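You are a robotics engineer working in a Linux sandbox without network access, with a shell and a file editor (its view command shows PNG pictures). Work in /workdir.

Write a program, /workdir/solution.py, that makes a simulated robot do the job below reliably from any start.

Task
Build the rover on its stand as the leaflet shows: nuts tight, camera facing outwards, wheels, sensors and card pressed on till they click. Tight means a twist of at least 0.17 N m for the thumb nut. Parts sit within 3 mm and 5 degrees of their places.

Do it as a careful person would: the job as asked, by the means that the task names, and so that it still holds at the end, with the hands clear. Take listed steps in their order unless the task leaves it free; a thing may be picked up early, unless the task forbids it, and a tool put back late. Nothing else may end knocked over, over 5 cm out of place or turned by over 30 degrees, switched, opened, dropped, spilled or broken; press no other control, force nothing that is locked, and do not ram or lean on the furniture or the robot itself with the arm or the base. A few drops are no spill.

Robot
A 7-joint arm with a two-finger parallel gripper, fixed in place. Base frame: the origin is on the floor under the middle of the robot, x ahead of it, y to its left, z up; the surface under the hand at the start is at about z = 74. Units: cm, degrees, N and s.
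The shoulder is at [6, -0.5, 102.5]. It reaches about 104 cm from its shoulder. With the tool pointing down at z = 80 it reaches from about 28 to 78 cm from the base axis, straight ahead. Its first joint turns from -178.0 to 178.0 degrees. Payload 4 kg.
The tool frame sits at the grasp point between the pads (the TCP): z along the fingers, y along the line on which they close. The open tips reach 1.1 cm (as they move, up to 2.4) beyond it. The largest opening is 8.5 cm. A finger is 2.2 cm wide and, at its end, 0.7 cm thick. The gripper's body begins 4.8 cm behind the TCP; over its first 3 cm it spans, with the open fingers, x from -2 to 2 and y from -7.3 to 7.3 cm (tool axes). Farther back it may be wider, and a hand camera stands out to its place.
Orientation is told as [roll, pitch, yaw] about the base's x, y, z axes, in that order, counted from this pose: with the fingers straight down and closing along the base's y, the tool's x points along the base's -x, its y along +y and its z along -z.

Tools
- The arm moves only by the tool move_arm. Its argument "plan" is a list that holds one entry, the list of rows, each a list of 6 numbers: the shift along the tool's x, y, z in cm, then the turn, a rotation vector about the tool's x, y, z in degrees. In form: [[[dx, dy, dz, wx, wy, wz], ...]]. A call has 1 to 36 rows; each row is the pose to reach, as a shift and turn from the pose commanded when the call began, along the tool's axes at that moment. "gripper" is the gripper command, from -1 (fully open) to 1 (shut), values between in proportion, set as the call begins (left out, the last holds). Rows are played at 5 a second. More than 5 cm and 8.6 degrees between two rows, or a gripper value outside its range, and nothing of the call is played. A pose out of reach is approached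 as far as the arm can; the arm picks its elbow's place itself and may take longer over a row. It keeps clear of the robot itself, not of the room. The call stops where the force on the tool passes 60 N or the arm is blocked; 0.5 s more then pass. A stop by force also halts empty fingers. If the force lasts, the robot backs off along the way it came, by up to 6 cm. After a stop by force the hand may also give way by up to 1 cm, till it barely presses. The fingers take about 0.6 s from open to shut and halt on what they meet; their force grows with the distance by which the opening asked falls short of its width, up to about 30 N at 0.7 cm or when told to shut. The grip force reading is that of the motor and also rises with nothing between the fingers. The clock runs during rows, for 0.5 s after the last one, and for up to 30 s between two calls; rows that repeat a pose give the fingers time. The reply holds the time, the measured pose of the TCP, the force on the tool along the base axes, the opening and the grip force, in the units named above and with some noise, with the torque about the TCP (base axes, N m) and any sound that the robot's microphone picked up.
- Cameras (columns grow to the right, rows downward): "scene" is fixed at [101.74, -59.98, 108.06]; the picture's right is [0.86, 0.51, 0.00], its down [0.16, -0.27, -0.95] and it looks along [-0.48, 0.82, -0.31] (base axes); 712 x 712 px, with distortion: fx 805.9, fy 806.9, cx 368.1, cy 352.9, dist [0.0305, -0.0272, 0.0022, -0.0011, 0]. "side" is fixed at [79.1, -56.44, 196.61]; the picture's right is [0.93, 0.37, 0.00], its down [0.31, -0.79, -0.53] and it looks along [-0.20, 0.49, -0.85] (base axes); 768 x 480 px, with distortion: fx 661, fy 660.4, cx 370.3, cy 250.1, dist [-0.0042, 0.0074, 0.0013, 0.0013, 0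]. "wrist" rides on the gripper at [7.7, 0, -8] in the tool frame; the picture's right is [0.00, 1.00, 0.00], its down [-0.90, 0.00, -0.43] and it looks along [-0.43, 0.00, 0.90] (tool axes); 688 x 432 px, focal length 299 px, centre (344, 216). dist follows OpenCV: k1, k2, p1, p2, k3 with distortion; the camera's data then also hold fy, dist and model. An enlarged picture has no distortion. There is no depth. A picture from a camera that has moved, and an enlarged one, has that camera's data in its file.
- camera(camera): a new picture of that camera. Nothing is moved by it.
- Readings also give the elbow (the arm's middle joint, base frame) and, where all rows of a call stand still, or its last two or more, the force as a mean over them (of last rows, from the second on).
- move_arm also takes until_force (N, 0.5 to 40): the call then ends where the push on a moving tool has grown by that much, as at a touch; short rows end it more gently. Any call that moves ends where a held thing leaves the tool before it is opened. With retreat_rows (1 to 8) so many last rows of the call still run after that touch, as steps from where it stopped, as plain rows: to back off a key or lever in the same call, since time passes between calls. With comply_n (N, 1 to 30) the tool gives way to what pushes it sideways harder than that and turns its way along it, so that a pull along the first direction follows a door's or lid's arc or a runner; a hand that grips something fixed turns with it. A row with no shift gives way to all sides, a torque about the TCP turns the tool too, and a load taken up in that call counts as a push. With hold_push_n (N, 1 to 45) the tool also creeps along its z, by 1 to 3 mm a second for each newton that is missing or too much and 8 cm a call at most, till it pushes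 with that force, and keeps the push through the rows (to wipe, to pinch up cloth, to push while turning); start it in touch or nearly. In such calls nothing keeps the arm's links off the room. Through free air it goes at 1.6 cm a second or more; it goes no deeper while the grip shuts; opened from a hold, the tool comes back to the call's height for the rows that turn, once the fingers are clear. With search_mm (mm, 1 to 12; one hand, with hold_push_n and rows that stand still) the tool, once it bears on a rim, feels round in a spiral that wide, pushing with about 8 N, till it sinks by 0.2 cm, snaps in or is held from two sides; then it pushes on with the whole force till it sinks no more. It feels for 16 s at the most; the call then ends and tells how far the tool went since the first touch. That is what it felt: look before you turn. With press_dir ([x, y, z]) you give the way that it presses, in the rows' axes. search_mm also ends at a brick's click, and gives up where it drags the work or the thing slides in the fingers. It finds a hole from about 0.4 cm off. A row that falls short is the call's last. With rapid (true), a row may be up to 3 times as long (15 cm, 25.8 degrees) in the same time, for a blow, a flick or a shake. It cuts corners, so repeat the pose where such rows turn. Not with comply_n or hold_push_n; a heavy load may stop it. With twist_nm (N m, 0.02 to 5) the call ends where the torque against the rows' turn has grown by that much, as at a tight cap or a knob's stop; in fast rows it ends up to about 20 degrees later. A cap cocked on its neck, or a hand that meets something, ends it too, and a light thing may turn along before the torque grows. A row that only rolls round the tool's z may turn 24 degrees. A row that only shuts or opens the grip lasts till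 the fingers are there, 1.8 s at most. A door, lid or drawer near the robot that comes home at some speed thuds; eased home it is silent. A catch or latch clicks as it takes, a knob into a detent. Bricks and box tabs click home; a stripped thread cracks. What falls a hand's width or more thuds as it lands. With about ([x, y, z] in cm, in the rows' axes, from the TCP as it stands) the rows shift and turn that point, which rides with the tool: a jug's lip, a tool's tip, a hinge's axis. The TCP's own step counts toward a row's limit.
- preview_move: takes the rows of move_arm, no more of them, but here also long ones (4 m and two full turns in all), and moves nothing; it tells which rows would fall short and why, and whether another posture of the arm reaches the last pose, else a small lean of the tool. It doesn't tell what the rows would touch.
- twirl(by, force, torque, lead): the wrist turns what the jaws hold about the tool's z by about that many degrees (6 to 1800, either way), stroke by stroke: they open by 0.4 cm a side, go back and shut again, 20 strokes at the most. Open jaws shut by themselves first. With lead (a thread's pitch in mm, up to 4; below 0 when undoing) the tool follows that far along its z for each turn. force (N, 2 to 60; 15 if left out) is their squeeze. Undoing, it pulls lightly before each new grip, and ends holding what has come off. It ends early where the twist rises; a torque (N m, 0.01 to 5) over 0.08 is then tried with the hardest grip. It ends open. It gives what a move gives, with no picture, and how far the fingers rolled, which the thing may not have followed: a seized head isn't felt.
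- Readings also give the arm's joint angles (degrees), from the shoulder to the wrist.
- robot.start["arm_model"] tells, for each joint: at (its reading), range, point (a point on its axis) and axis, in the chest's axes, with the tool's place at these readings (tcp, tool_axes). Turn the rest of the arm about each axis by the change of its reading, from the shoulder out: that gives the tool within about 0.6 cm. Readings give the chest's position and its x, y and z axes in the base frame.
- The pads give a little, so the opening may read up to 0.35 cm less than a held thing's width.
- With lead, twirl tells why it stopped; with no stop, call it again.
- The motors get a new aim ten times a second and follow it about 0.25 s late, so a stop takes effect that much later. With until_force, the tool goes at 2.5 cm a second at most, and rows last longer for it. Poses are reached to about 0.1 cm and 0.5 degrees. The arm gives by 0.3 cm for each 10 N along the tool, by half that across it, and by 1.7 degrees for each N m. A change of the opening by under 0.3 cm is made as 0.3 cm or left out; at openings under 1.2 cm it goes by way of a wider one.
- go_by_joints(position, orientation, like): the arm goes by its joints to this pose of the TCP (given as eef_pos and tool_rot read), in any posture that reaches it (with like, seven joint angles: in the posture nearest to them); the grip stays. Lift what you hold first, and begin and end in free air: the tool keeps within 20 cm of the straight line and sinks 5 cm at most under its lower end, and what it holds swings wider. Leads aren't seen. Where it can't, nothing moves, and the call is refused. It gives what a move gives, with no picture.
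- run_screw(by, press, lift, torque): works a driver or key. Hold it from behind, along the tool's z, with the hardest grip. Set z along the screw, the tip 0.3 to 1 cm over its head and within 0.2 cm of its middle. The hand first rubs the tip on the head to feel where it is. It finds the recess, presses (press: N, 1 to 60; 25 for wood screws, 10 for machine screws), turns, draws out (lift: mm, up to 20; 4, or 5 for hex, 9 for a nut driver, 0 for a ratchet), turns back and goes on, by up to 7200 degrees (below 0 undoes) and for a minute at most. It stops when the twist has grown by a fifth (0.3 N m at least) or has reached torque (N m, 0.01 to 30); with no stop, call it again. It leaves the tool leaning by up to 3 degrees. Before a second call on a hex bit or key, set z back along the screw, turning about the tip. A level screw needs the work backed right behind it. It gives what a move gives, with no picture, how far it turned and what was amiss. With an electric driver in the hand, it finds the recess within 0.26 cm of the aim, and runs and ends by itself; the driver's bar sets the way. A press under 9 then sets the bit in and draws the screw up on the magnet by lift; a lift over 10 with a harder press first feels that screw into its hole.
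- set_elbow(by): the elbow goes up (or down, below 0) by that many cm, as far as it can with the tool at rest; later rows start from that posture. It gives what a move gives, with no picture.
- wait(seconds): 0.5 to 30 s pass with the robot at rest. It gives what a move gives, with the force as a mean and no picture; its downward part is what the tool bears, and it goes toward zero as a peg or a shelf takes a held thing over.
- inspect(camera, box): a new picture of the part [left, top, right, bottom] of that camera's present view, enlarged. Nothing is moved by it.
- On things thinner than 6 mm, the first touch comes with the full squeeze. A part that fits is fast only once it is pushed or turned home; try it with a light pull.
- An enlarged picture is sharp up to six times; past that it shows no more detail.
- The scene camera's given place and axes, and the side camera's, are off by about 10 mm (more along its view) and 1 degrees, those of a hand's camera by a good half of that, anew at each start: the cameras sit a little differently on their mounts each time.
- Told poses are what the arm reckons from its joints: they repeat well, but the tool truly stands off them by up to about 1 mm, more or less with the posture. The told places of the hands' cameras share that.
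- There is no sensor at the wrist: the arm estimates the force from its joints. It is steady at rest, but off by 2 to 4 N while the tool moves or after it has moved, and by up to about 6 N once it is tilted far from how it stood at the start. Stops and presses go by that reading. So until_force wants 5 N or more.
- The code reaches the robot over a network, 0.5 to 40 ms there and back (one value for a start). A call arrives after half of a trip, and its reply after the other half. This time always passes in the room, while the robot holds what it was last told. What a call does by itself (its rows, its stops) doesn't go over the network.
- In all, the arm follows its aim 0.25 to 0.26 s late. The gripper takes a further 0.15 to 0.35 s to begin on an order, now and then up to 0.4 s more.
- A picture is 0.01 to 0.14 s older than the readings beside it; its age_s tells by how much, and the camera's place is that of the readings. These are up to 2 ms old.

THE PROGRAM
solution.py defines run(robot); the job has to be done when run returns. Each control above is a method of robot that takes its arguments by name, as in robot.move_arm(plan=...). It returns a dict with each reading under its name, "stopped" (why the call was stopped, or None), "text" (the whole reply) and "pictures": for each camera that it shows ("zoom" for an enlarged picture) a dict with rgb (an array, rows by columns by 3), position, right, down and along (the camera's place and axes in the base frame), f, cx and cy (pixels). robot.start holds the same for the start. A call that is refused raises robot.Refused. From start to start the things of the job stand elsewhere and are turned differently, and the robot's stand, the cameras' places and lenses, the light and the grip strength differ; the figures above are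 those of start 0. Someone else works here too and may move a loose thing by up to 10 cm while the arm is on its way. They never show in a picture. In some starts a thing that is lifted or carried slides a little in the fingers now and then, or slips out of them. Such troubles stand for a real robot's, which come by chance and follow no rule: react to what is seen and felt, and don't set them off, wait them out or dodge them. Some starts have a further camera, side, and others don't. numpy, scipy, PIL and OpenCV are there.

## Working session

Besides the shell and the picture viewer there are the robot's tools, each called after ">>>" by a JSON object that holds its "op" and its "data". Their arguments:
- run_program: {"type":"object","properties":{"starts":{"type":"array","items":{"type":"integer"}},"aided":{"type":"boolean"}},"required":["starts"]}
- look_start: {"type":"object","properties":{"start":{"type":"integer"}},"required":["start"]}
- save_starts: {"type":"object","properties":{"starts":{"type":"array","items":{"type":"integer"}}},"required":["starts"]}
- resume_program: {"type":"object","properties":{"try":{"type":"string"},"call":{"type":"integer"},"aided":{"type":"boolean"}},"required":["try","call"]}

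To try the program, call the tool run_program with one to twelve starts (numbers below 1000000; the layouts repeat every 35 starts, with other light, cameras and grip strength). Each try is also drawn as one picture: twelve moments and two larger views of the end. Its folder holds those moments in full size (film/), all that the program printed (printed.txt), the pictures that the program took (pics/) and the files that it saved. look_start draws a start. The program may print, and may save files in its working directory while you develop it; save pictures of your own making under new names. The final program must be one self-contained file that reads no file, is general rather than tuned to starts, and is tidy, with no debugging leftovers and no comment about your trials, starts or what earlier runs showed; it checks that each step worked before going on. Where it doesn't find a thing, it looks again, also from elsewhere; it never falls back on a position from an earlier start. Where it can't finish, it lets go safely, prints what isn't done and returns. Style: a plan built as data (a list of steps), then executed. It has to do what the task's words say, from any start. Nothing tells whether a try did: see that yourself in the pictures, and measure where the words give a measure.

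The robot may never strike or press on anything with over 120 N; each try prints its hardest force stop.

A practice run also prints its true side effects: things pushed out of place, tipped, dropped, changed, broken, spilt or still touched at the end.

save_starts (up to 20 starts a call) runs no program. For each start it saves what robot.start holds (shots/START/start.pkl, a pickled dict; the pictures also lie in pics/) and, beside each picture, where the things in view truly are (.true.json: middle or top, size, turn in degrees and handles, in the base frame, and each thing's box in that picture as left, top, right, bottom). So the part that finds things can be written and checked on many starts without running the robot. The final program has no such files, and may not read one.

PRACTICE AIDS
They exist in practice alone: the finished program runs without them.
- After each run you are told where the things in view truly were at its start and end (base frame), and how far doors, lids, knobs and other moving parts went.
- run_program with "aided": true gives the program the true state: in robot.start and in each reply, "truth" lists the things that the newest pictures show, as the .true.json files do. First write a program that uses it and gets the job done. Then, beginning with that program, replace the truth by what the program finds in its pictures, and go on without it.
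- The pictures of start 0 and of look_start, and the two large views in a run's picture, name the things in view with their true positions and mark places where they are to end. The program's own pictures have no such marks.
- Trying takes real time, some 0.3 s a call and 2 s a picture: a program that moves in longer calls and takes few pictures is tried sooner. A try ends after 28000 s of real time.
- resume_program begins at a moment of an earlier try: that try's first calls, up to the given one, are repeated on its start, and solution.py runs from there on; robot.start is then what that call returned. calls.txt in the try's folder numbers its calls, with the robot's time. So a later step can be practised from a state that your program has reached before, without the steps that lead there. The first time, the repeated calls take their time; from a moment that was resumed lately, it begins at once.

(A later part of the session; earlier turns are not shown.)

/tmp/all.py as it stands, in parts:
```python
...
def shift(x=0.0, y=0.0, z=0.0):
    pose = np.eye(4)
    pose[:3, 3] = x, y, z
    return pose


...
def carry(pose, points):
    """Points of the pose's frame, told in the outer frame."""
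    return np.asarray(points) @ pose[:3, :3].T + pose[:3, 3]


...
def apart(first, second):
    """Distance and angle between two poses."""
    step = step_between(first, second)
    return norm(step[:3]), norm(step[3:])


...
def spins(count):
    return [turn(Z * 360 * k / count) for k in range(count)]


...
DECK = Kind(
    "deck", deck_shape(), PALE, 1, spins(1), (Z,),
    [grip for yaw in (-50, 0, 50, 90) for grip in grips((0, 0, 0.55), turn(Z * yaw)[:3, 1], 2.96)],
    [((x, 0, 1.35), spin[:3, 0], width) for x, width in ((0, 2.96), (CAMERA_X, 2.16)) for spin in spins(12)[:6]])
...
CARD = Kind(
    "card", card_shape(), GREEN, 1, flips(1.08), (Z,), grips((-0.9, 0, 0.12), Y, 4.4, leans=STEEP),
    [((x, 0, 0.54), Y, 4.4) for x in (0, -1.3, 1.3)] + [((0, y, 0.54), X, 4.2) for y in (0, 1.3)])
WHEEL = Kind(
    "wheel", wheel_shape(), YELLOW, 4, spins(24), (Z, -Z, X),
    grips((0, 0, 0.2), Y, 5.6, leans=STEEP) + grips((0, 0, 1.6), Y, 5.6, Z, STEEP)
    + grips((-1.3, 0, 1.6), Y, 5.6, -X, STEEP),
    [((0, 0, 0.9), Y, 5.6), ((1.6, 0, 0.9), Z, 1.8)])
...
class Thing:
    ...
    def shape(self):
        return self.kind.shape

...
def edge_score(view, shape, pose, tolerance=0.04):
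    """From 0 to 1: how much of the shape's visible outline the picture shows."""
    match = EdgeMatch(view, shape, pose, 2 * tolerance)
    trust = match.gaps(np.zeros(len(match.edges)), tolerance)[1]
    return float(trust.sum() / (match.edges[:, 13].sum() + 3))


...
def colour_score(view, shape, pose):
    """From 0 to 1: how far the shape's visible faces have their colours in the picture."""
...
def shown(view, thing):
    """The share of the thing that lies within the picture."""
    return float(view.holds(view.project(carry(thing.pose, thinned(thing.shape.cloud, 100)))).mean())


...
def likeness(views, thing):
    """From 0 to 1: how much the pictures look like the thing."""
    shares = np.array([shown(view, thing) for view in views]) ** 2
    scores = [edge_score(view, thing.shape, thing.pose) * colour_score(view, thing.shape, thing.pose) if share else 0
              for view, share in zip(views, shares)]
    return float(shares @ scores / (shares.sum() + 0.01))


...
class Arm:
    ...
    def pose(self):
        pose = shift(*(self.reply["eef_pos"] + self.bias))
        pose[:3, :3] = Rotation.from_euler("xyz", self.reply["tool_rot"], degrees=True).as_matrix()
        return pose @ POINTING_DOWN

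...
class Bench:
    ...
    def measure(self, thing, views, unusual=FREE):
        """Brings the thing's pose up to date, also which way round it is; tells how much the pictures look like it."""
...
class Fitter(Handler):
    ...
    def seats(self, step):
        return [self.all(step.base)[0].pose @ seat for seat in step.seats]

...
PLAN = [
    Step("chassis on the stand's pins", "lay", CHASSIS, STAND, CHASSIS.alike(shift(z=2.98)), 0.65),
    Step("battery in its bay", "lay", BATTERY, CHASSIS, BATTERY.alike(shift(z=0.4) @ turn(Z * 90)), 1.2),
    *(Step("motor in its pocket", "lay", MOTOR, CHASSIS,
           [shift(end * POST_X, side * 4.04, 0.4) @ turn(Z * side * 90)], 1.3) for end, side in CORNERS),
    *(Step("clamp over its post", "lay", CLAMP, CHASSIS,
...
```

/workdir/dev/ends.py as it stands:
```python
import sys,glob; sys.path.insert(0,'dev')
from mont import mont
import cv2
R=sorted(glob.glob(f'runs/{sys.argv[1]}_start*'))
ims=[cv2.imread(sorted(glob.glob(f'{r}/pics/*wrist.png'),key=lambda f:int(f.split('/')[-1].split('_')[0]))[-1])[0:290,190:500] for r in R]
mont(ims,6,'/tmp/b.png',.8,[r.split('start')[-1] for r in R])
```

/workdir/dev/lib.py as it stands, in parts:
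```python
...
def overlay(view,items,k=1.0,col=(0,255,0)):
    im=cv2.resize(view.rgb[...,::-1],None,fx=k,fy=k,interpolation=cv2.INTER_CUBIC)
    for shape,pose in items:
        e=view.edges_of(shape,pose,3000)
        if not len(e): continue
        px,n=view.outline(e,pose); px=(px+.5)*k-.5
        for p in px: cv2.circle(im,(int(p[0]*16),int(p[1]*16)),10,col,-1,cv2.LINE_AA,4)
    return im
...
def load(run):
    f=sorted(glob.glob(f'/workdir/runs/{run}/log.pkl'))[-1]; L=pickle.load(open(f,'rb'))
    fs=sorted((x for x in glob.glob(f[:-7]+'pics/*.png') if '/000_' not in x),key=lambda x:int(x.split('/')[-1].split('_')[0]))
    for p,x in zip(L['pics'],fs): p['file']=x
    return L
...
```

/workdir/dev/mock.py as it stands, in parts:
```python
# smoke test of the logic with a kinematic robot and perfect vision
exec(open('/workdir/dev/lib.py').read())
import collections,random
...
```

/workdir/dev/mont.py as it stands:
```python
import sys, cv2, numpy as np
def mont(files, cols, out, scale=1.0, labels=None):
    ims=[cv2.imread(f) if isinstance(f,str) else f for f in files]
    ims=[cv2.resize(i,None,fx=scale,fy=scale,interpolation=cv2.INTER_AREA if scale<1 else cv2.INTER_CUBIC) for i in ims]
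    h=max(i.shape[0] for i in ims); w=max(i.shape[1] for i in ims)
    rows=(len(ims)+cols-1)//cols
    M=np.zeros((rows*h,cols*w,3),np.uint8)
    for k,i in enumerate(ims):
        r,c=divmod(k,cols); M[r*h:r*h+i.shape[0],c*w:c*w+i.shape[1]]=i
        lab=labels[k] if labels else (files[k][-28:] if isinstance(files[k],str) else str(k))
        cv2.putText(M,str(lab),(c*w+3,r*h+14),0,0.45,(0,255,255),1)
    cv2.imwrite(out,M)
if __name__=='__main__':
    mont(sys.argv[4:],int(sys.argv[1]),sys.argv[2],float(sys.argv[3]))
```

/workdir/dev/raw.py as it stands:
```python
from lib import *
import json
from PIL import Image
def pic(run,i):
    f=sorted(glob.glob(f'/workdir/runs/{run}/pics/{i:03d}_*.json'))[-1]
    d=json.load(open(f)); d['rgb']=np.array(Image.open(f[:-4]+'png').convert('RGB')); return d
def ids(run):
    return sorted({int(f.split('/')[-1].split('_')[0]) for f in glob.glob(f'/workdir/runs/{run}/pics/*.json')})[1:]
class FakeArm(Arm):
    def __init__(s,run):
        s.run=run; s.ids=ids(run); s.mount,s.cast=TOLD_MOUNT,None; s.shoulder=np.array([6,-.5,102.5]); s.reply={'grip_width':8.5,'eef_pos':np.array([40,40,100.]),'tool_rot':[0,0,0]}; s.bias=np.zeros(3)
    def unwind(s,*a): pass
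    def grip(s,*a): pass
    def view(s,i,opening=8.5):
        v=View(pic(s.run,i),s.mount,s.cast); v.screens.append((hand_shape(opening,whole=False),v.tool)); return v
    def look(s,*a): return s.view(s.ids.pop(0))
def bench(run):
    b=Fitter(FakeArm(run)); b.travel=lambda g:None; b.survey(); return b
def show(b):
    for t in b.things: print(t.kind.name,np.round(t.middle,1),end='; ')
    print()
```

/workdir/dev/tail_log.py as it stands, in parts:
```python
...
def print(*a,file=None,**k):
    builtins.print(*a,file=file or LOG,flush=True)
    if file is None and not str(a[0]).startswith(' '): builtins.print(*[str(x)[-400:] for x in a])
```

>>> {"op": "run_program", "data": {"starts": [35000,42001,49004,56005,63008,70012,77017,84018,91019,98021,105022,112023]}}

```text
start 35000: the program ran to its end; ended at 1322 s after 718 calls; force stops 0; side effects: none; picture: runs/033_start35000/film.png
truly, at the start (base frame, cm): rover chassis middle [31.7, 33.5, 77.2], turned -69.0 degrees; gear motor middle [44.4, 9.6, 75.1], turned -52.0 degrees; gear motor middle [65.1, -4.5, 75.1], turned -32.0 degrees; gear motor middle [51.0, 3.1, 75.1], turned -41.0 degrees; gear motor middle [65.9, 9.4, 75.1], turned -65.0 degrees; battery pack middle [14.5, 30.8, 75.1], turned 135.0 degrees; motor clamp middle [56.1, 37.2, 74.6], turned -163.0 degrees; deck spacer middle [60.4, 5.3, 74.9], turned -71.0 degrees; motor clamp middle [44.0, 45.9, 74.6], turned 19.0 degrees; deck spacer middle [71.3, -21.7, 74.9], turned -93.0 degrees; rover deck middle [22.9, 55.8, 74.8], turned 170.0 degrees; rover wheel middle [60.3, 17.8, 74.9], turned -136.0 degrees; rover wheel middle [72.1, -0.6, 74.9], turned -45.0 degrees; rover wheel middle [87.1, 1.8, 74.9], turned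 -168.0 degrees; rover wheel middle [83.9, -10.7, 74.9], turned 77.0 degrees; thumb nut middle [38.4, 21.7, 74.6], turned 150.0 degrees
truly, at the end (base frame, cm): rover chassis middle [46.5, 22.5, 80.2], turned -45.0 degrees; gear motor middle [47.6, 28.8, 78.5], turned -140.0 degrees; gear motor middle [52.8, 23.4, 78.5], turned -131.0 degrees; gear motor middle [45.5, 16.2, 78.5], turned -168.0 degrees; gear motor middle [40.2, 21.5, 78.5], turned -173.0 degrees; battery pack middle [46.5, 22.5, 78.5], turned 135.0 degrees; motor clamp middle [42.8, 18.8, 79.8], turned 135.0 degrees; deck spacer middle [42.8, 18.8, 81.3], turned -55.0 degrees; motor clamp middle [50.2, 26.1, 79.8], turned -46.0 degrees; deck spacer middle [50.2, 26.1, 81.2], turned -50.0 degrees; rover deck middle [45.5, 21.5, 83.0], turned 135.0 degrees; rover wheel middle [47.4, 14.3, 78.5], turned 45.0 degrees; rover wheel middle [38.3, 23.4, 78.5], turned 45.0 degrees; rover wheel middle [54.7, 21.5, 78.5], turned 45.0 degrees; rover wheel middle [45.7, 30.7, 78.5], turned -136.0 degrees; thumb nut middle [42.8, 18.8, 83.2], turned -150.0 degrees
card in its slot: it has clicked, but can't be made out there
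The card may have left its place.
The rover is built.

start 42001: the program ran to its end; ended at 1300 s after 714 calls; force stops 0; side effects: none; picture: runs/033_start42001/film.png
truly, at the start (base frame, cm): rover chassis middle [26.7, 35.5, 77.2], turned -176.0 degrees; gear motor middle [55.5, 20.4, 75.1], turned -35.0 degrees; gear motor middle [61.2, 11.6, 75.1], turned -14.0 degrees; gear motor middle [48.3, 13.5, 75.1], turned -61.0 degrees; gear motor middle [52.4, 2.0, 75.1], turned -66.0 degrees; battery pack middle [15.1, 48.9, 75.1], turned -167.0 degrees; motor clamp middle [39.5, 47.5, 74.6], turned -30.0 degrees; deck spacer middle [58.5, -5.8, 74.9], turned 136.0 degrees; motor clamp middle [62.1, 37.2, 74.6], turned 28.0 degrees; deck spacer middle [84.1, 0.6, 74.9], turned 97.0 degrees; rover deck middle [39.3, 69.9, 74.8], turned 102.0 degrees; rover wheel middle [77.3, 4.3, 74.9], turned 134.0 degrees; rover wheel middle [74.8, -10.2, 74.9], turned 171.0 degrees; rover wheel middle [64.1, 2.4, 74.9], turned -121.0 degrees; rover wheel middle [90.0, 7.9, 74.9], turned 161.0 degrees; thumb nut middle [37.1, 18.5, 74.6], turned 57.0 degrees
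truly, at the end (base frame, cm): rover chassis middle [46.5, 29.6, 80.2], turned 135.0 degrees; gear motor middle [52.9, 30.6, 78.5], turned -7.0 degrees; gear motor middle [40.2, 28.6, 78.5], turned 48.0 degrees; gear motor middle [47.6, 35.9, 78.5], turned 3.0 degrees; gear motor middle [45.5, 23.3, 78.5], turned 39.0 degrees; battery pack middle [46.5, 29.5, 78.5], turned 135.0 degrees; motor clamp middle [50.2, 33.2, 79.8], turned -45.0 degrees; deck spacer middle [50.2, 33.3, 81.3], turned 180.0 degrees; motor clamp middle [42.9, 25.9, 79.8], turned -45.0 degrees; deck spacer middle [42.9, 25.9, 81.3], turned -141.0 degrees; rover deck middle [45.6, 28.6, 83.0], turned 135.0 degrees; rover wheel middle [54.7, 28.7, 78.5], turned 45.0 degrees; rover wheel middle [47.4, 21.4, 78.5], turned -135.0 degrees; rover wheel middle [45.7, 37.8, 78.5], turned 45.0 degrees; rover wheel middle [38.4, 30.5, 78.5], turned -135.0 degrees; thumb nut middle [42.9, 25.9, 83.2], turned -25.0 degrees
clamp over its post: the arm did not arrive: stopped in row 3: the held thing left the tool; the commanded pose is now the measured one
The rover is built.

start 49004: the program ran to its end; ended at 1261 s after 699 calls; force stops 0; side effects: none; picture: runs/033_start49004/film.png
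truly, at the start (base frame, cm): rover chassis middle [34.6, 38.5, 77.2], turned -19.0 degrees; gear motor middle [69.3, 10.6, 75.1], turned -79.0 degrees; gear motor middle [52.5, 9.1, 75.1], turned -28.0 degrees; gear motor middle [60.7, 14.5, 75.1], turned -50.0 degrees; gear motor middle [66.7, 3.1, 75.1], turned -60.0 degrees; battery pack middle [57.1, 59.3, 75.1], turned -142.0 degrees; motor clamp middle [46.9, 55.5, 74.6], turned -11.0 degrees; deck spacer middle [41.1, 29.3, 74.9], turned -68.0 degrees; motor clamp middle [51.7, 45.4, 74.6], turned 32.0 degrees; deck spacer middle [65.1, 18.6, 74.9], turned 2.0 degrees; rover deck middle [21.6, 59.4, 74.8], turned -66.0 degrees; rover wheel middle [93.3, 13.0, 74.9], turned 127.0 degrees; rover wheel middle [79.8, -13.8, 74.9], turned -89.0 degrees; rover wheel middle [60.5, 24.1, 74.9], turned -44.0 degrees; rover wheel middle [74.3, -4.3, 74.9], turned 144.0 degrees; thumb nut middle [68.3, 36.6, 74.6], turned -92.0 degrees
truly, at the end (base frame, cm): rover chassis middle [53.6, 29.5, 80.2], turned -45.0 degrees; gear motor middle [60.0, 30.5, 78.5], turned -128.0 degrees; gear motor middle [52.6, 23.2, 78.5], turned -92.0 degrees; gear motor middle [47.3, 28.5, 78.5], turned -99.0 degrees; gear motor middle [54.6, 35.9, 78.5], turned -135.0 degrees; battery pack middle [53.6, 29.5, 78.5], turned -45.0 degrees; motor clamp middle [57.3, 33.2, 79.8], turned -45.0 degrees; deck spacer middle [50.0, 25.9, 81.3], turned -68.0 degrees; motor clamp middle [50.0, 25.8, 79.8], turned -45.0 degrees; deck spacer middle [57.2, 33.2, 81.3], turned 15.0 degrees; rover deck middle [54.6, 30.5, 83.0], turned -45.0 degrees; rover wheel middle [61.9, 28.6, 78.5], turned 45.0 degrees; rover wheel middle [52.7, 37.7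, 78.5], turned 46.0 degrees; rover wheel middle [54.5, 21.3, 78.5], turned -135.0 degrees; rover wheel middle [45.4, 30.4, 78.5], turned -135.0 degrees; thumb nut middle [57.3, 33.2, 83.2], turned -126.0 degrees
The rover is built.

start 56005: the program ran to its end; ended at 1281 s after 733 calls; force stops 0; side effects: none; picture: runs/033_start56005/film.png
truly, at the start (base frame, cm): rover chassis middle [26.5, 32.2, 77.2], turned 158.0 degrees; gear motor middle [39.5, 7.7, 75.1], turned -52.0 degrees; gear motor middle [50.9, 14.2, 75.1], turned -26.0 degrees; gear motor middle [55.0, 19.2, 75.1], turned -56.0 degrees; gear motor middle [61.8, 12.4, 75.1], turned -53.0 degrees; battery pack middle [8.6, 41.6, 75.1], turned 131.0 degrees; motor clamp middle [37.3, 46.6, 74.6], turned 177.0 degrees; deck spacer middle [46.6, 19.5, 74.9], turned 49.0 degrees; motor clamp middle [47.1, 52.6, 74.6], turned 134.0 degrees; deck spacer middle [69.5, 20.6, 74.9], turned -59.0 degrees; rover deck middle [27.2, 57.6, 74.8], turned 160.0 degrees; rover wheel middle [59.1, 0.7, 74.9], turned -71.0 degrees; rover wheel middle [76.2, -6.3, 74.9], turned -83.0 degrees; rover wheel middle [66.0, 27.9, 74.9], turned 143.0 degrees; rover wheel middle [78.2, 20.8, 74.9], turned 153.0 degrees; thumb nut middle [56.5, 26.6, 74.6], turned 72.0 degrees
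truly, at the end (base frame, cm): rover chassis middle [43.0, 26.0, 80.2], turned 135.0 degrees; gear motor middle [41.9, 19.6, 78.5], turned 39.0 degrees; gear motor middle [49.3, 27.0, 78.5], turned 82.0 degrees; gear motor middle [36.7, 25.1, 78.5], turned 48.0 degrees; gear motor middle [44.1, 32.3, 78.5], turned 96.0 degrees; battery pack middle [43.0, 26.0, 78.5], turned 135.0 degrees; motor clamp middle [46.7, 29.6, 79.8], turned 134.0 degrees; deck spacer middle [46.7, 29.6, 81.3], turned 109.0 degrees; motor clamp middle [39.3, 22.4, 79.8], turned -46.0 degrees; deck spacer middle [39.3, 22.3, 81.2], turned -35.0 degrees; rover deck middle [42.0, 25.0, 82.9], turned 135.0 degrees; rover wheel middle [51.2, 25.1, 78.5], turned -136.0 degrees; rover wheel middle [42.2, 34.2, 78.5], turned 45.0 degrees; rover wheel middle [43.8, 17.7, 78.5], turned 44.0 degrees; rover wheel middle [34.8, 27.0, 78.5], turned -135.0 degrees; thumb nut middle [46.7, 29.7, 83.2], turned 24.0 degrees
chassis on the stand's pins: the arm did not arrive: stopped in row 8: the held thing left the tool; the commanded pose is now the measured one
thumb nut tight on its post: the arm did not arrive: stopped in row 3: the held thing left the tool; the commanded pose is now the measured one
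thumb nut tight on its post: the thumb nut is not where it was
The rover is built.

start 63008: the program ran to its end; ended at 3227 s after 1512 calls; force stops 0; side effects: rv wheel2 on the floor; picture: runs/033_start63008/film.png
truly, at the start (base frame, cm): rover chassis middle [28.0, 35.4, 77.2], turned -59.0 degrees; gear motor middle [51.2, 15.7, 75.1], turned -9.0 degrees; gear motor middle [48.5, 2.2, 75.1], turned -44.0 degrees; gear motor middle [44.6, 13.1, 75.1], turned -55.0 degrees; gear motor middle [56.1, 18.5, 75.1], turned -45.0 degrees; battery pack middle [9.5, 52.8, 75.1], turned -45.0 degrees; motor clamp middle [35.3, 61.1, 74.6], turned 159.0 degrees; deck spacer middle [51.8, 46.6, 74.9], turned 98.0 degrees; motor clamp middle [37.6, 48.7, 74.6], turned -124.0 degrees; deck spacer middle [74.7, 27.6, 74.9], turned -102.0 degrees; rover deck middle [19.3, 57.7, 74.8], turned 30.0 degrees; rover wheel middle [39.6, 19.5, 74.9], turned 51.0 degrees; rover wheel middle [53.8, -4.3, 74.9], turned -176.0 degrees; rover wheel middle [51.2, 31.7, 74.9], turned 22.0 degrees; rover wheel middle [67.6, 1.6, 74.9], turned -101.0 degrees; thumb nut middle [36.8, 8.6, 74.6], turned 33.0 degrees
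truly, at the end (base frame, cm): rover chassis middle [39.5, 29.6, 80.2], turned -44.0 degrees; gear motor middle [33.2, 28.5, 78.5], turned 177.0 degrees; gear motor middle [40.4, 35.9, 78.5], turned -141.0 degrees; gear motor middle [38.5, 23.2, 78.5], turned -172.0 degrees; gear motor middle [45.8, 30.7, 78.5], turned -134.0 degrees; battery pack middle [39.5, 29.6, 78.5], turned -44.0 degrees; motor clamp middle [43.1, 33.3, 79.8], turned 136.0 degrees; deck spacer middle [35.9, 25.8, 81.3], turned 109.0 degrees; motor clamp middle [35.8, 25.9, 79.8], turned 136.0 degrees; deck spacer middle [43.1, 33.3, 81.2], turned -131.0 degrees; rover deck middle [40.4, 30.6, 82.9], turned -44.0 degrees; rover wheel middle [47.7, 28.8, 78.5], turned 45.0 degrees; rover wheel middle [40.5, 21.4, 78.5], turned 46.0 degrees; rover wheel middle [-43.4, -150.1, 2.8], turned 70.0 degrees; rover wheel middle [31.2, 30.3, 78.5], turned 46.0 degrees; thumb nut middle [35.8, 25.8, 83.2], turned 31.0 degrees
clamp over its post: the arm did not arrive: stopped in row 3: the held thing left the tool; the commanded pose is now the measured one
wheel on its shaft: the arm did not arrive: stopped in row 15: the held thing left the tool; the commanded pose is now the measured one
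wheel on its shaft: no wheel was found
wheel on its shaft: no wheel was found
wheel on its shaft: no wheel was found
wheel on its shaft: no wheel was found
wheel on its shaft: no wheel was found
wheel on its shaft: no wheel was found
wheel on its shaft: no wheel was found
wheel on its shaft: no wheel was found
Not done: wheel on its shaft

start 70012: the program ran to its end; ended at 1294 s after 719 calls; force stops 0; side effects: none; picture: runs/033_start70012/film.png
truly, at the start (base frame, cm): rover chassis middle [30.9, 30.9, 77.2], turned -54.0 degrees; gear motor middle [48.2, 12.1, 75.1], turned -62.0 degrees; gear motor middle [60.8, -3.6, 75.1], turned -57.0 degrees; gear motor middle [62.4, 16.4, 75.1], turned -31.0 degrees; gear motor middle [57.9, 12.4, 75.1], turned -68.0 degrees; battery pack middle [16.2, 37.3, 75.1], turned -41.0 degrees; motor clamp middle [49.8, 40.3, 74.6], turned 133.0 degrees; deck spacer middle [81.3, 30.1, 74.9], turned 45.0 degrees; motor clamp middle [41.3, 56.4, 74.6], turned 154.0 degrees; deck spacer middle [59.0, 27.8, 74.9], turned 22.0 degrees; rover deck middle [23.0, 52.0, 74.8], turned -156.0 degrees; rover wheel middle [71.9, -7.2, 74.9], turned -35.0 degrees; rover wheel middle [81.4, -16.0, 74.9], turned 19.0 degrees; rover wheel middle [67.6, 4.9, 74.9], turned -171.0 degrees; rover wheel middle [87.9, 12.7, 74.9], turned 99.0 degrees; thumb nut middle [40.2, 10.4, 74.6], turned -37.0 degrees
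truly, at the end (base frame, cm): rover chassis middle [50.1, 26.0, 80.2], turned -45.0 degrees; gear motor middle [49.0, 19.7, 78.5], turned -171.0 degrees; gear motor middle [51.1, 32.3, 78.5], turned -140.0 degrees; gear motor middle [56.4, 27.0, 78.5], turned -133.0 degrees; gear motor middle [43.8, 25.0, 78.5], turned -177.0 degrees; battery pack middle [50.1, 26.0, 78.5], turned -45.0 degrees; motor clamp middle [53.7, 29.7, 79.8], turned 135.0 degrees; deck spacer middle [46.4, 22.3, 81.3], turned 105.0 degrees; motor clamp middle [46.4, 22.3, 79.8], turned 134.0 degrees; deck spacer middle [53.7, 29.7, 81.2], turned -83.0 degrees; rover deck middle [49.1, 25.0, 83.0], turned 135.0 degrees; rover wheel middle [58.3, 25.1, 78.5], turned -135.0 degrees; rover wheel middle [49.2, 34.2, 78.5], turned -135.0 degrees; rover wheel middle [50.9, 17.8, 78.5], turned -93.0 degrees; rover wheel middle [41.9, 26.9, 78.5], turned -135.0 degrees; thumb nut middle [53.8, 29.7, 83.2], turned -74.0 degrees
spacer over its post: the arm did not arrive: stopped in row 17: the held thing left the tool; the commanded pose is now the measured one
The rover is built.

start 77017: the program ran to its end; ended at 1360 s after 770 calls; force stops 0; side effects: none; picture: runs/033_start77017/film.png
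truly, at the start (base frame, cm): rover chassis middle [26.6, 40.9, 77.2], turned -45.0 degrees; gear motor middle [41.8, 9.0, 75.1], turned -31.0 degrees; gear motor middle [51.4, 16.7, 75.1], turned -68.0 degrees; gear motor middle [45.0, 14.7, 75.1], turned -37.0 degrees; gear motor middle [45.1, 0.9, 75.1], turned -55.0 degrees; battery pack middle [27.6, 21.7, 75.1], turned 43.0 degrees; motor clamp middle [44.4, 44.7, 74.6], turned -154.0 degrees; deck spacer middle [51.7, -4.8, 74.9], turned 62.0 degrees; motor clamp middle [27.2, 28.8, 74.6], turned -135.0 degrees; deck spacer middle [62.6, 28.5, 74.9], turned 36.0 degrees; rover deck middle [18.1, 59.2, 74.8], turned -76.0 degrees; rover wheel middle [77.6, 14.2, 74.9], turned -82.0 degrees; rover wheel middle [72.5, -11.9, 74.9], turned 21.0 degrees; rover wheel middle [68.8, 24.3, 74.9], turned -8.0 degrees; rover wheel middle [60.0, -2.0, 74.9], turned -130.0 degrees; thumb nut middle [32.4, 16.7, 74.6], turned 34.0 degrees
truly, at the end (base frame, cm): rover chassis middle [39.5, 29.5, 80.2], turned -45.0 degrees; gear motor middle [33.2, 28.5, 78.5], turned 46.0 degrees; gear motor middle [45.9, 30.5, 78.5], turned 3.0 degrees; gear motor middle [38.5, 23.2, 78.5], turned 39.0 degrees; gear motor middle [40.5, 35.9, 78.5], turned 9.0 degrees; battery pack middle [39.5, 29.5, 78.5], turned -45.0 degrees; motor clamp middle [35.8, 25.9, 79.8], turned 135.0 degrees; deck spacer middle [43.2, 33.2, 81.3], turned 111.0 degrees; motor clamp middle [43.2, 33.2, 79.8], turned -45.0 degrees; deck spacer middle [35.8, 25.9, 81.2], turned 98.0 degrees; rover deck middle [40.5, 30.5, 83.0], turned -45.0 degrees; rover wheel middle [47.8, 28.6, 78.5], turned -135.0 degrees; rover wheel middle [38.6, 37.8, 78.5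], turned -135.0 degrees; rover wheel middle [40.4, 21.3, 78.5], turned 45.0 degrees; rover wheel middle [31.3, 30.4, 78.5], turned 45.0 degrees; thumb nut middle [35.8, 25.9, 83.2], turned -138.0 degrees
The rover is built.

start 84018: the program ran to its end; ended at 1338 s after 764 calls; force stops 0; side effects: none; picture: runs/033_start84018/film.png
truly, at the start (base frame, cm): rover chassis middle [36.2, 35.2, 77.2], turned 137.0 degrees; gear motor middle [52.0, 5.2, 75.1], turned -36.0 degrees; gear motor middle [60.6, -1.4, 75.1], turned -47.0 degrees; gear motor middle [63.6, 20.1, 75.1], turned -15.0 degrees; gear motor middle [60.3, 12.4, 75.1], turned -46.0 degrees; battery pack middle [14.5, 39.6, 75.1], turned 12.0 degrees; motor clamp middle [49.3, 43.6, 74.6], turned -113.0 degrees; deck spacer middle [71.1, -8.5, 74.9], turned 2.0 degrees; motor clamp middle [43.4, 58.0, 74.6], turned -146.0 degrees; deck spacer middle [68.2, 7.5, 74.9], turned -168.0 degrees; rover deck middle [23.4, 48.8, 74.8], turned 64.0 degrees; rover wheel middle [74.7, -16.4, 74.9], turned -160.0 degrees; rover wheel middle [74.0, 0.0, 74.9], turned 96.0 degrees; rover wheel middle [82.2, -6.5, 74.9], turned -126.0 degrees; rover wheel middle [95.0, 7.4, 74.9], turned 176.0 degrees; thumb nut middle [62.5, 27.4, 74.6], turned -134.0 degrees
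truly, at the end (base frame, cm): rover chassis middle [50.1, 26.0, 80.2], turned 136.0 degrees; gear motor middle [43.7, 25.0, 78.5], turned 52.0 degrees; gear motor middle [51.0, 32.4, 78.5], turned 95.0 degrees; gear motor middle [49.1, 19.7, 78.5], turned 43.0 degrees; gear motor middle [56.4, 27.1, 78.5], turned 85.0 degrees; battery pack middle [50.0, 26.0, 78.5], turned -45.0 degrees; motor clamp middle [46.5, 22.3, 79.8], turned 135.0 degrees; deck spacer middle [53.7, 29.8, 81.3], turned 33.0 degrees; motor clamp middle [53.7, 29.7, 79.8], turned 136.0 degrees; deck spacer middle [46.5, 22.3, 81.2], turned -135.0 degrees; rover deck middle [51.1, 27.0, 83.0], turned -44.0 degrees; rover wheel middle [49.1, 34.3, 78.5], turned 45.0 degrees; rover wheel middle [51.0, 17.8, 78.5], turned 46.0 degrees; rover wheel middle [58.3, 25.2, 78.5], turned -135.0 degrees; rover wheel middle [41.8, 26.9, 78.5], turned -135.0 degrees; thumb nut middle [53.7, 29.7, 83.2], turned -127.0 degrees
wheel on its shaft: the arm did not arrive: stopped in row 1: the held thing left the tool; the commanded pose is now the measured one
The rover is built.

start 91019: the program ran to its end; ended at 1339 s after 749 calls; force stops 0; side effects: none; picture: runs/033_start91019/film.png
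truly, at the start (base frame, cm): rover chassis middle [29.6, 43.6, 77.2], turned -48.0 degrees; gear motor middle [62.8, 16.8, 75.1], turned -35.0 degrees; gear motor middle [56.1, 23.0, 75.1], turned -22.0 degrees; gear motor middle [43.7, 22.7, 75.1], turned -75.0 degrees; gear motor middle [53.0, 11.1, 75.1], turned -54.0 degrees; battery pack middle [35.5, 28.7, 75.1], turned 53.0 degrees; motor clamp middle [42.7, 57.5, 74.6], turned 110.0 degrees; deck spacer middle [45.7, 15.0, 74.9], turned 144.0 degrees; motor clamp middle [55.7, 46.3, 74.6], turned 153.0 degrees; deck spacer middle [69.5, 9.0, 74.9], turned 57.0 degrees; rover deck middle [18.2, 58.9, 74.8], turned -13.0 degrees; rover wheel middle [77.1, -8.2, 74.9], turned -115.0 degrees; rover wheel middle [82.2, 26.5, 74.9], turned -125.0 degrees; rover wheel middle [72.1, 1.0, 74.9], turned 25.0 degrees; rover wheel middle [79.7, 8.1, 74.9], turned 139.0 degrees; thumb nut middle [40.9, 39.2, 74.6], turned 155.0 degrees
truly, at the end (base frame, cm): rover chassis middle [46.5, 36.6, 80.2], turned -45.0 degrees; gear motor middle [47.5, 42.9, 78.5], turned -137.0 degrees; gear motor middle [40.2, 35.5, 78.5], turned -99.0 degrees; gear motor middle [45.6, 30.3, 78.5], turned -94.0 degrees; gear motor middle [52.8, 37.7, 78.5], turned -130.0 degrees; battery pack middle [46.5, 36.6, 78.5], turned -45.0 degrees; motor clamp middle [42.9, 32.9, 79.8], turned -45.0 degrees; deck spacer middle [42.9, 32.9, 81.3], turned 173.0 degrees; motor clamp middle [50.2, 40.3, 79.8], turned 135.0 degrees; deck spacer middle [50.2, 40.3, 81.2], turned 99.0 degrees; rover deck middle [47.5, 37.6, 83.0], turned -44.0 degrees; rover wheel middle [45.6, 44.8, 78.5], turned 45.0 degrees; rover wheel middle [47.5, 28.4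, 78.5], turned -134.0 degrees; rover wheel middle [38.3, 37.4, 78.5], turned -134.0 degrees; rover wheel middle [54.7, 35.8, 78.5], turned 45.0 degrees; thumb nut middle [42.9, 32.9, 83.2], turned -151.0 degrees
motor in its pocket: the motor is not where it was
The rover is built.

start 98021: the program ran to its end; ended at 1406 s after 764 calls; force stops 0; side effects: none; picture: runs/033_start98021/film.png
truly, at the start (base frame, cm): rover chassis middle [23.8, 29.5, 77.2], turned -135.0 degrees; gear motor middle [46.2, 10.0, 75.1], turned -38.0 degrees; gear motor middle [61.8, 3.7, 75.1], turned -64.0 degrees; gear motor middle [50.1, 2.5, 75.1], turned -56.0 degrees; gear motor middle [52.4, 13.4, 75.1], turned -29.0 degrees; battery pack middle [46.2, 43.0, 75.1], turned 26.0 degrees; motor clamp middle [10.7, 39.9, 74.6], turned -120.0 degrees; deck spacer middle [66.0, 32.4, 74.9], turned 78.0 degrees; motor clamp middle [48.1, 32.5, 74.6], turned -146.0 degrees; deck spacer middle [33.4, 15.2, 74.9], turned -113.0 degrees; rover deck middle [29.9, 55.1, 74.8], turned -85.0 degrees; rover wheel middle [59.8, -10.6, 74.9], turned -62.0 degrees; rover wheel middle [41.0, 5.7, 74.9], turned -64.0 degrees; rover wheel middle [69.8, -4.9, 74.9], turned 111.0 degrees; rover wheel middle [85.8, -4.2, 74.9], turned -137.0 degrees; thumb nut middle [60.4, 22.5, 74.6], turned -97.0 degrees
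truly, at the end (base frame, cm): rover chassis middle [46.5, 22.5, 80.2], turned 135.0 degrees; gear motor middle [47.6, 28.8, 78.5], turned -139.0 degrees; gear motor middle [52.8, 23.4, 78.5], turned -132.0 degrees; gear motor middle [40.2, 21.5, 78.5], turned 172.0 degrees; gear motor middle [45.5, 16.2, 78.5], turned -172.0 degrees; battery pack middle [46.6, 22.5, 78.5], turned -46.0 degrees; motor clamp middle [42.9, 18.8, 79.8], turned 134.0 degrees; deck spacer middle [42.9, 18.9, 81.3], turned 124.0 degrees; motor clamp middle [50.2, 26.1, 79.8], turned -45.0 degrees; deck spacer middle [50.2, 26.1, 81.2], turned -113.0 degrees; rover deck middle [47.5, 23.5, 82.9], turned -45.0 degrees; rover wheel middle [38.3, 23.4, 78.5], turned 45.0 degrees; rover wheel middle [47.3, 14.3, 78.5], turned -135.0 degrees; rover wheel middle [54.7, 21.5, 78.5], turned 44.0 degrees; rover wheel middle [45.7, 30.7, 78.5], turned 44.0 degrees; thumb nut middle [42.8, 18.8, 83.2], turned 13.0 degrees
motor in its pocket: the motor is not where it was
wheel on its shaft: the arm can't be brought into its usual posture
The rover is built.

start 105022: the program ran to its end; ended at 1360 s after 747 calls; force stops 0; side effects: none; picture: runs/033_start105022/film.png
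truly, at the start (base frame, cm): rover chassis middle [14.4, 54.9, 77.2], turned -45.0 degrees; gear motor middle [32.2, 38.8, 75.1], turned -53.0 degrees; gear motor middle [30.3, 26.5, 75.1], turned -23.0 degrees; gear motor middle [40.2, 33.4, 75.1], turned -9.0 degrees; gear motor middle [40.4, 24.3, 75.1], turned -37.0 degrees; battery pack middle [-5.4, 65.5, 75.1], turned 5.0 degrees; motor clamp middle [32.8, 70.0, 74.6], turned 140.0 degrees; deck spacer middle [52.1, 25.7, 74.9], turned 108.0 degrees; motor clamp middle [39.3, 59.2, 74.6], turned -119.0 degrees; deck spacer middle [35.9, 21.2, 74.9], turned 20.0 degrees; rover deck middle [14.6, 81.0, 74.8], turned 96.0 degrees; rover wheel middle [71.7, 33.5, 74.9], turned -124.0 degrees; rover wheel middle [58.4, 40.1, 74.9], turned -72.0 degrees; rover wheel middle [60.5, 13.4, 74.9], turned 147.0 degrees; rover wheel middle [47.5, 29.8, 74.9], turned 137.0 degrees; thumb nut middle [17.8, 44.2, 74.6], turned -137.0 degrees
truly, at the end (base frame, cm): rover chassis middle [28.8, 47.2, 80.2], turned -45.0 degrees; gear motor middle [29.9, 53.5, 78.5], turned 5.0 degrees; gear motor middle [27.7, 40.9, 78.5], turned 33.0 degrees; gear motor middle [22.5, 46.2, 78.5], turned 48.0 degrees; gear motor middle [35.2, 48.2, 78.5], turned -20.0 degrees; battery pack middle [28.8, 47.2, 78.5], turned -45.0 degrees; motor clamp middle [25.1, 43.6, 79.8], turned 135.0 degrees; deck spacer middle [32.5, 50.8, 81.3], turned -164.0 degrees; motor clamp middle [32.5, 50.9, 79.8], turned -45.0 degrees; deck spacer middle [25.2, 43.6, 81.3], turned 39.0 degrees; rover deck middle [27.8, 46.2, 83.0], turned 135.0 degrees; rover wheel middle [37.1, 46.3, 78.5], turned 46.0 degrees; rover wheel middle [20.6, 48.2, 78.5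], turned 45.0 degrees; rover wheel middle [28.0, 55.4, 78.5], turned -136.0 degrees; rover wheel middle [29.6, 39.0, 78.5], turned 45.0 degrees; thumb nut middle [25.1, 43.6, 83.2], turned 83.0 degrees
clamp over its post: the arm did not arrive: stopped in row 1: the held thing left the tool; the commanded pose is now the measured one
The rover is built.

start 112023: the program ran to its end; ended at 1301 s after 718 calls; force stops 0; side effects: none; picture: runs/033_start112023/film.png
truly, at the start (base frame, cm): rover chassis middle [26.6, 34.4, 77.2], turned 51.0 degrees; gear motor middle [56.2, 19.8, 75.1], turned -43.0 degrees; gear motor middle [63.5, 7.7, 75.1], turned -29.0 degrees; gear motor middle [36.4, 21.2, 75.1], turned -16.0 degrees; gear motor middle [53.4, 8.9, 75.1], turned -62.0 degrees; battery pack middle [37.7, 45.8, 75.1], turned -101.0 degrees; motor clamp middle [45.4, 59.0, 74.6], turned 130.0 degrees; deck spacer middle [63.2, 34.0, 74.9], turned -129.0 degrees; motor clamp middle [51.5, 47.9, 74.6], turned -55.0 degrees; deck spacer middle [61.0, 22.2, 74.9], turned -14.0 degrees; rover deck middle [13.3, 52.8, 74.8], turned -167.0 degrees; rover wheel middle [66.5, -9.1, 74.9], turned 160.0 degrees; rover wheel middle [81.4, 6.8, 74.9], turned -109.0 degrees; rover wheel middle [45.7, 23.8, 74.9], turned 41.0 degrees; rover wheel middle [77.0, -3.7, 74.9], turned -14.0 degrees; thumb nut middle [37.9, 56.5, 74.6], turned -127.0 degrees
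truly, at the end (base frame, cm): rover chassis middle [43.0, 33.1, 80.2], turned -45.0 degrees; gear motor middle [42.0, 26.8, 78.5], turned -171.0 degrees; gear motor middle [49.3, 34.1, 78.5], turned -130.0 degrees; gear motor middle [44.0, 39.4, 78.5], turned -143.0 degrees; gear motor middle [36.7, 32.1, 78.5], turned 5.0 degrees; battery pack middle [43.0, 33.1, 78.5], turned -45.0 degrees; motor clamp middle [46.7, 36.7, 79.8], turned 135.0 degrees; deck spacer middle [39.3, 29.4, 81.3], turned -115.0 degrees; motor clamp middle [39.3, 29.4, 79.8], turned 134.0 degrees; deck spacer middle [46.6, 36.8, 81.2], turned 32.0 degrees; rover deck middle [42.0, 32.1, 83.0], turned 135.0 degrees; rover wheel middle [51.2, 32.2, 78.5], turned 44.0 degrees; rover wheel middle [34.8, 34.0, 78.5], turned 45.0 degrees; rover wheel middle [43.9, 24.9, 78.5], turned 45.0 degrees; rover wheel middle [42.1, 41.3, 78.5], turned 45.0 degrees; thumb nut middle [46.7, 36.8, 83.2], turned 130.0 degrees
motor in its pocket: the arm did not arrive: stopped in row 6: the held thing left the tool; the commanded pose is now the measured one
motor in its pocket: the arm did not arrive: stopped in row 8: the held thing left the tool; the commanded pose is now the measured one
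The rover is built.
```

```bash
cd /workdir; python dev/ends.py 033; python - <<'E'
import json,glob,numpy as np,sys
sys.path.insert(0,'dev')
from mont import mont
fs=sorted(glob.glob('runs/033_start35000/pics/*.png'))
sel=fs[-50:-30]+fs[-1:]
mont(sel,7,'/tmp/a.png',.3,[f.split('/')[-1][:3] for f in sel])
E
```

```text
(no output)
```

View /tmp/b.png

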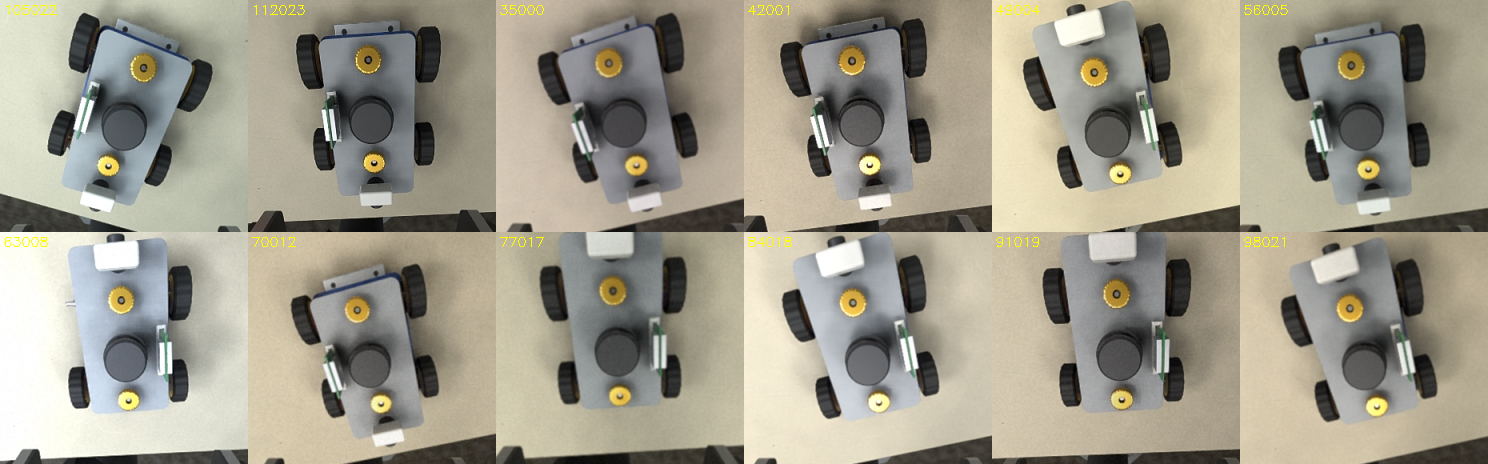

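View /tmp/a.png

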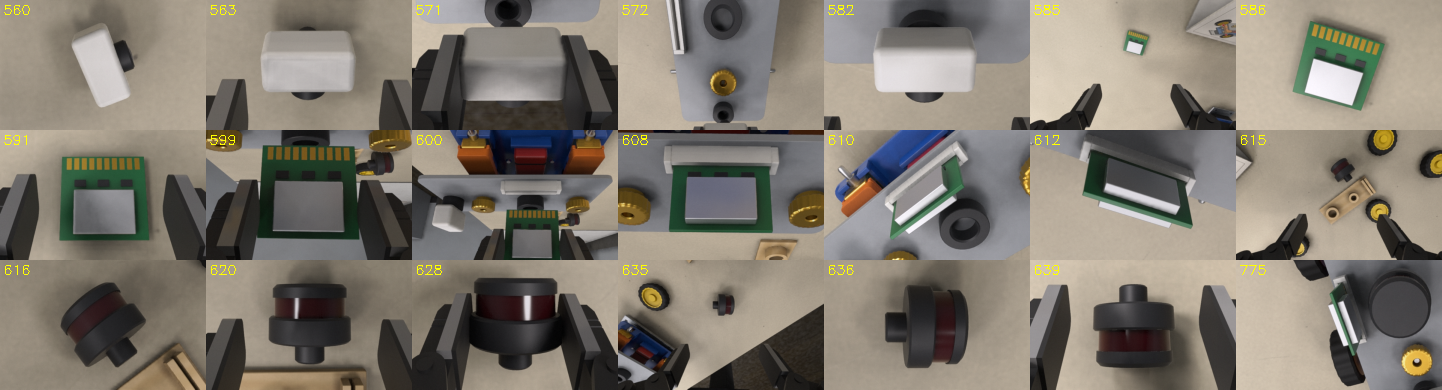

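```bash
cd /workdir && cat > /tmp/r11.py <<'E'
import sys; sys.path.insert(0,'/workdir/dev')
from raw import *
b=bench('033_start35000')
d=Thing(DECK,b.seats(PLAN[0])[0]@shift(z=5.2)); v=b.arm.view(b.arm.ids[-2])
d=max((Thing(DECK,d.pose@s) for s in spins(2)),key=lambda t:likeness([v],t)); print(b.measure(d,[v],None))
ims=[]
for seat in PLAN[14].seats[:1]:
  for ii in ([608],[608,610,612],[775]):
    vs=[b.arm.view(i,5.3) for i in ii]; t=Thing(CARD,d.pose@seat); s=b.measure(t,vs)
    print(ii,round(s,2),t.middle-carry(d.pose@seat,CARD.shape.middle),apart(t.pose,d.pose@seat)[1],[(round(edge_score(v,t.shape,t.pose),2),round(colour_score(v,t.shape,t.pose),2)) for v in vs])
    if len(ii)==3: ims+=[overlay(v,[(t.shape,t.pose)]) for v in vs]
mont(ims,3,'/tmp/a.png',.7)
b=bench('033_start70012'); v=b.arm.view(b.arm.ids[-1]); ch=b.seats(PLAN[0])[0]
for s in PLAN[16:]:
    t=Thing(WHEEL,ch@s.seats[0]); vs=[w for w in (b.arm.view(i) for i in b.arm.ids[-25:]) if shown(w,t)>.9 and likeness([w],t)>.3]
    sc=b.measure(t,vs); print(len(vs),round(sc,2),t.middle,apart(t.pose,ch@s.seats[0]))
E
python /tmp/r11.py; python - <<'E'
import json,glob,numpy as np
fs=sorted(glob.glob('runs/033_start63008/pics/*.json'),key=lambda f:int(f.split('/')[-1].split('_')[0]))
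for f in fs:
    n=int(f.split('/')[-1].split('_')[0])
    if 690<n<850:
        d=json.load(open(f)); print(f.split('/')[-1][:5], np.round(d.get('position',[0])).astype(int), end=' ')
E
```

```text
0.2558652227103051
[608] 0.0 [0.302 0.571 0.   ] 4.16876589471097 [(0.24, 0.0)]
[608, 610, 612] 0.0 [0.304 0.573 0.   ] 4.16172744941031 [(0.24, 0.0), (0.0, 0.19), (0.0, 0.0)]
[775] 0.18 [-0.245  0.686 -0.019] 177.41193331716093 [(0.18, 0.99)]
1 0.6 [50.818 17.898 78.439] (0.10058428866159125, 0.6897123202093514)
692_z [22 39 88] 695_w [-3 62 94] 696_z [-3 62 94] 699_z [-2 57 91] 707_z [59 18 79] 708_z [59 18 79] 717_z [57 20 88] 721_w [ 76 -12  94] 722_z [ 76 -12  94] 725_z [ 70 -11  91] 735_w [ 69  19 104] 737_z [67  2 99] 739_z [ 71  19 102] 741_z [58 32 99] 744_w [ 34  26 115] 747_z [ 50  18 110] 749_z [ 46  35 113] 751_z [ 29  41 110] 754_z [ 59  27 120] 756_z [ 65  -4 120] 758_z [ 54   2 118] 760_z [ 42  33 118] 762_z [ 12  48 118] 764_z [  8  59 120] 766_z [ 38  50 120] 768_z [ 52  37 120] 770_z [ 64   8 120] 772_z [ 53  12 118] 774_z [ 34  39 118] 776_z [  2  48 118] 778_z [ -5  58 120] 780_z [ 27  55 120] 783_w [ 28  59 102] 785_z [41 48 97] 787_z [ 29  61 101] 790_z [12 59 97] 793_w [ 34  26 115] 796_z [ 50  18 110] 798_z [ 46  35 113] 800_z [ 29  41 110] 802_z [ 59  27 120] 804_z [ 65  -4 120] 806_z [ 55   2 118] 808_z [ 42  33 118] 810_z [ 13  48 118] 812_z [  8  59 120] 814_z [ 38  50 120] 816_z [ 52  37 120] 818_z [ 65   8 120] 820_z [ 53  12 118] 823_z [ 34  39 118] 825_z [  2  48 118] 827_z [ -5  58 120] 829_z [ 27  55 120] 832_w [ 34  35 103] 833_z [ 34  35 103] 836_w [ 36  36 111] 838_z [ 44  21 106] 840_z [ 37  37 109] 842_z [ 20  41 105] 845_w [ 34  26 115] 848_z [ 50  18 110] Traceback (most recent call last):
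  File "/tmp/r11.py", line 16, in <module>
    sc=b.measure(t,vs); print(len(vs),round(sc,2),t.middle,apart(t.pose,ch@s.seats[0]))
  File "/workdir/src/50_bench.py", line 131, in measure
    pose, best = self.grounded(thing, views, unusual)
                 ~~~~~~~~~~~~~^^^^^^^^^^^^^^^^^^^^^^^
  File "/workdir/src/50_bench.py", line 125, in grounded
    pose, score = refitted(views, thing, unusual=unusual)
                  ~~~~~~~~^^^^^^^^^^^^^^^^^^^^^^^^^^^^^^^
  File "/workdir/src/35_search.py", line 47, in refitted
    tries = [Thing(thing.kind, fit(views, thing.shape, thing.pose, usual, (0.6, 0.3, 0.15, 0.07)))]
                               ~~~^^^^^^^^^^^^^^^^^^^^^^^^^^^^^^^^^^^^^^^^^^^^^^^^^^^^^^^^^^^^^^^
  File "/workdir/src/30_vision.py", line 205, in fit
    step = adjust(matches, lambda at: [camera @ nudged(centred, at) @ back for camera in cameras],
                  step, spreads, reach * np.array([0.6, 0.6, 0.45, 0.35, 0.25, 0.25]))
  File "/workdir/src/30_vision.py", line 181, in adjust
    base = np.concatenate(offsets(values))
ValueError: need at least one array to concatenate
```

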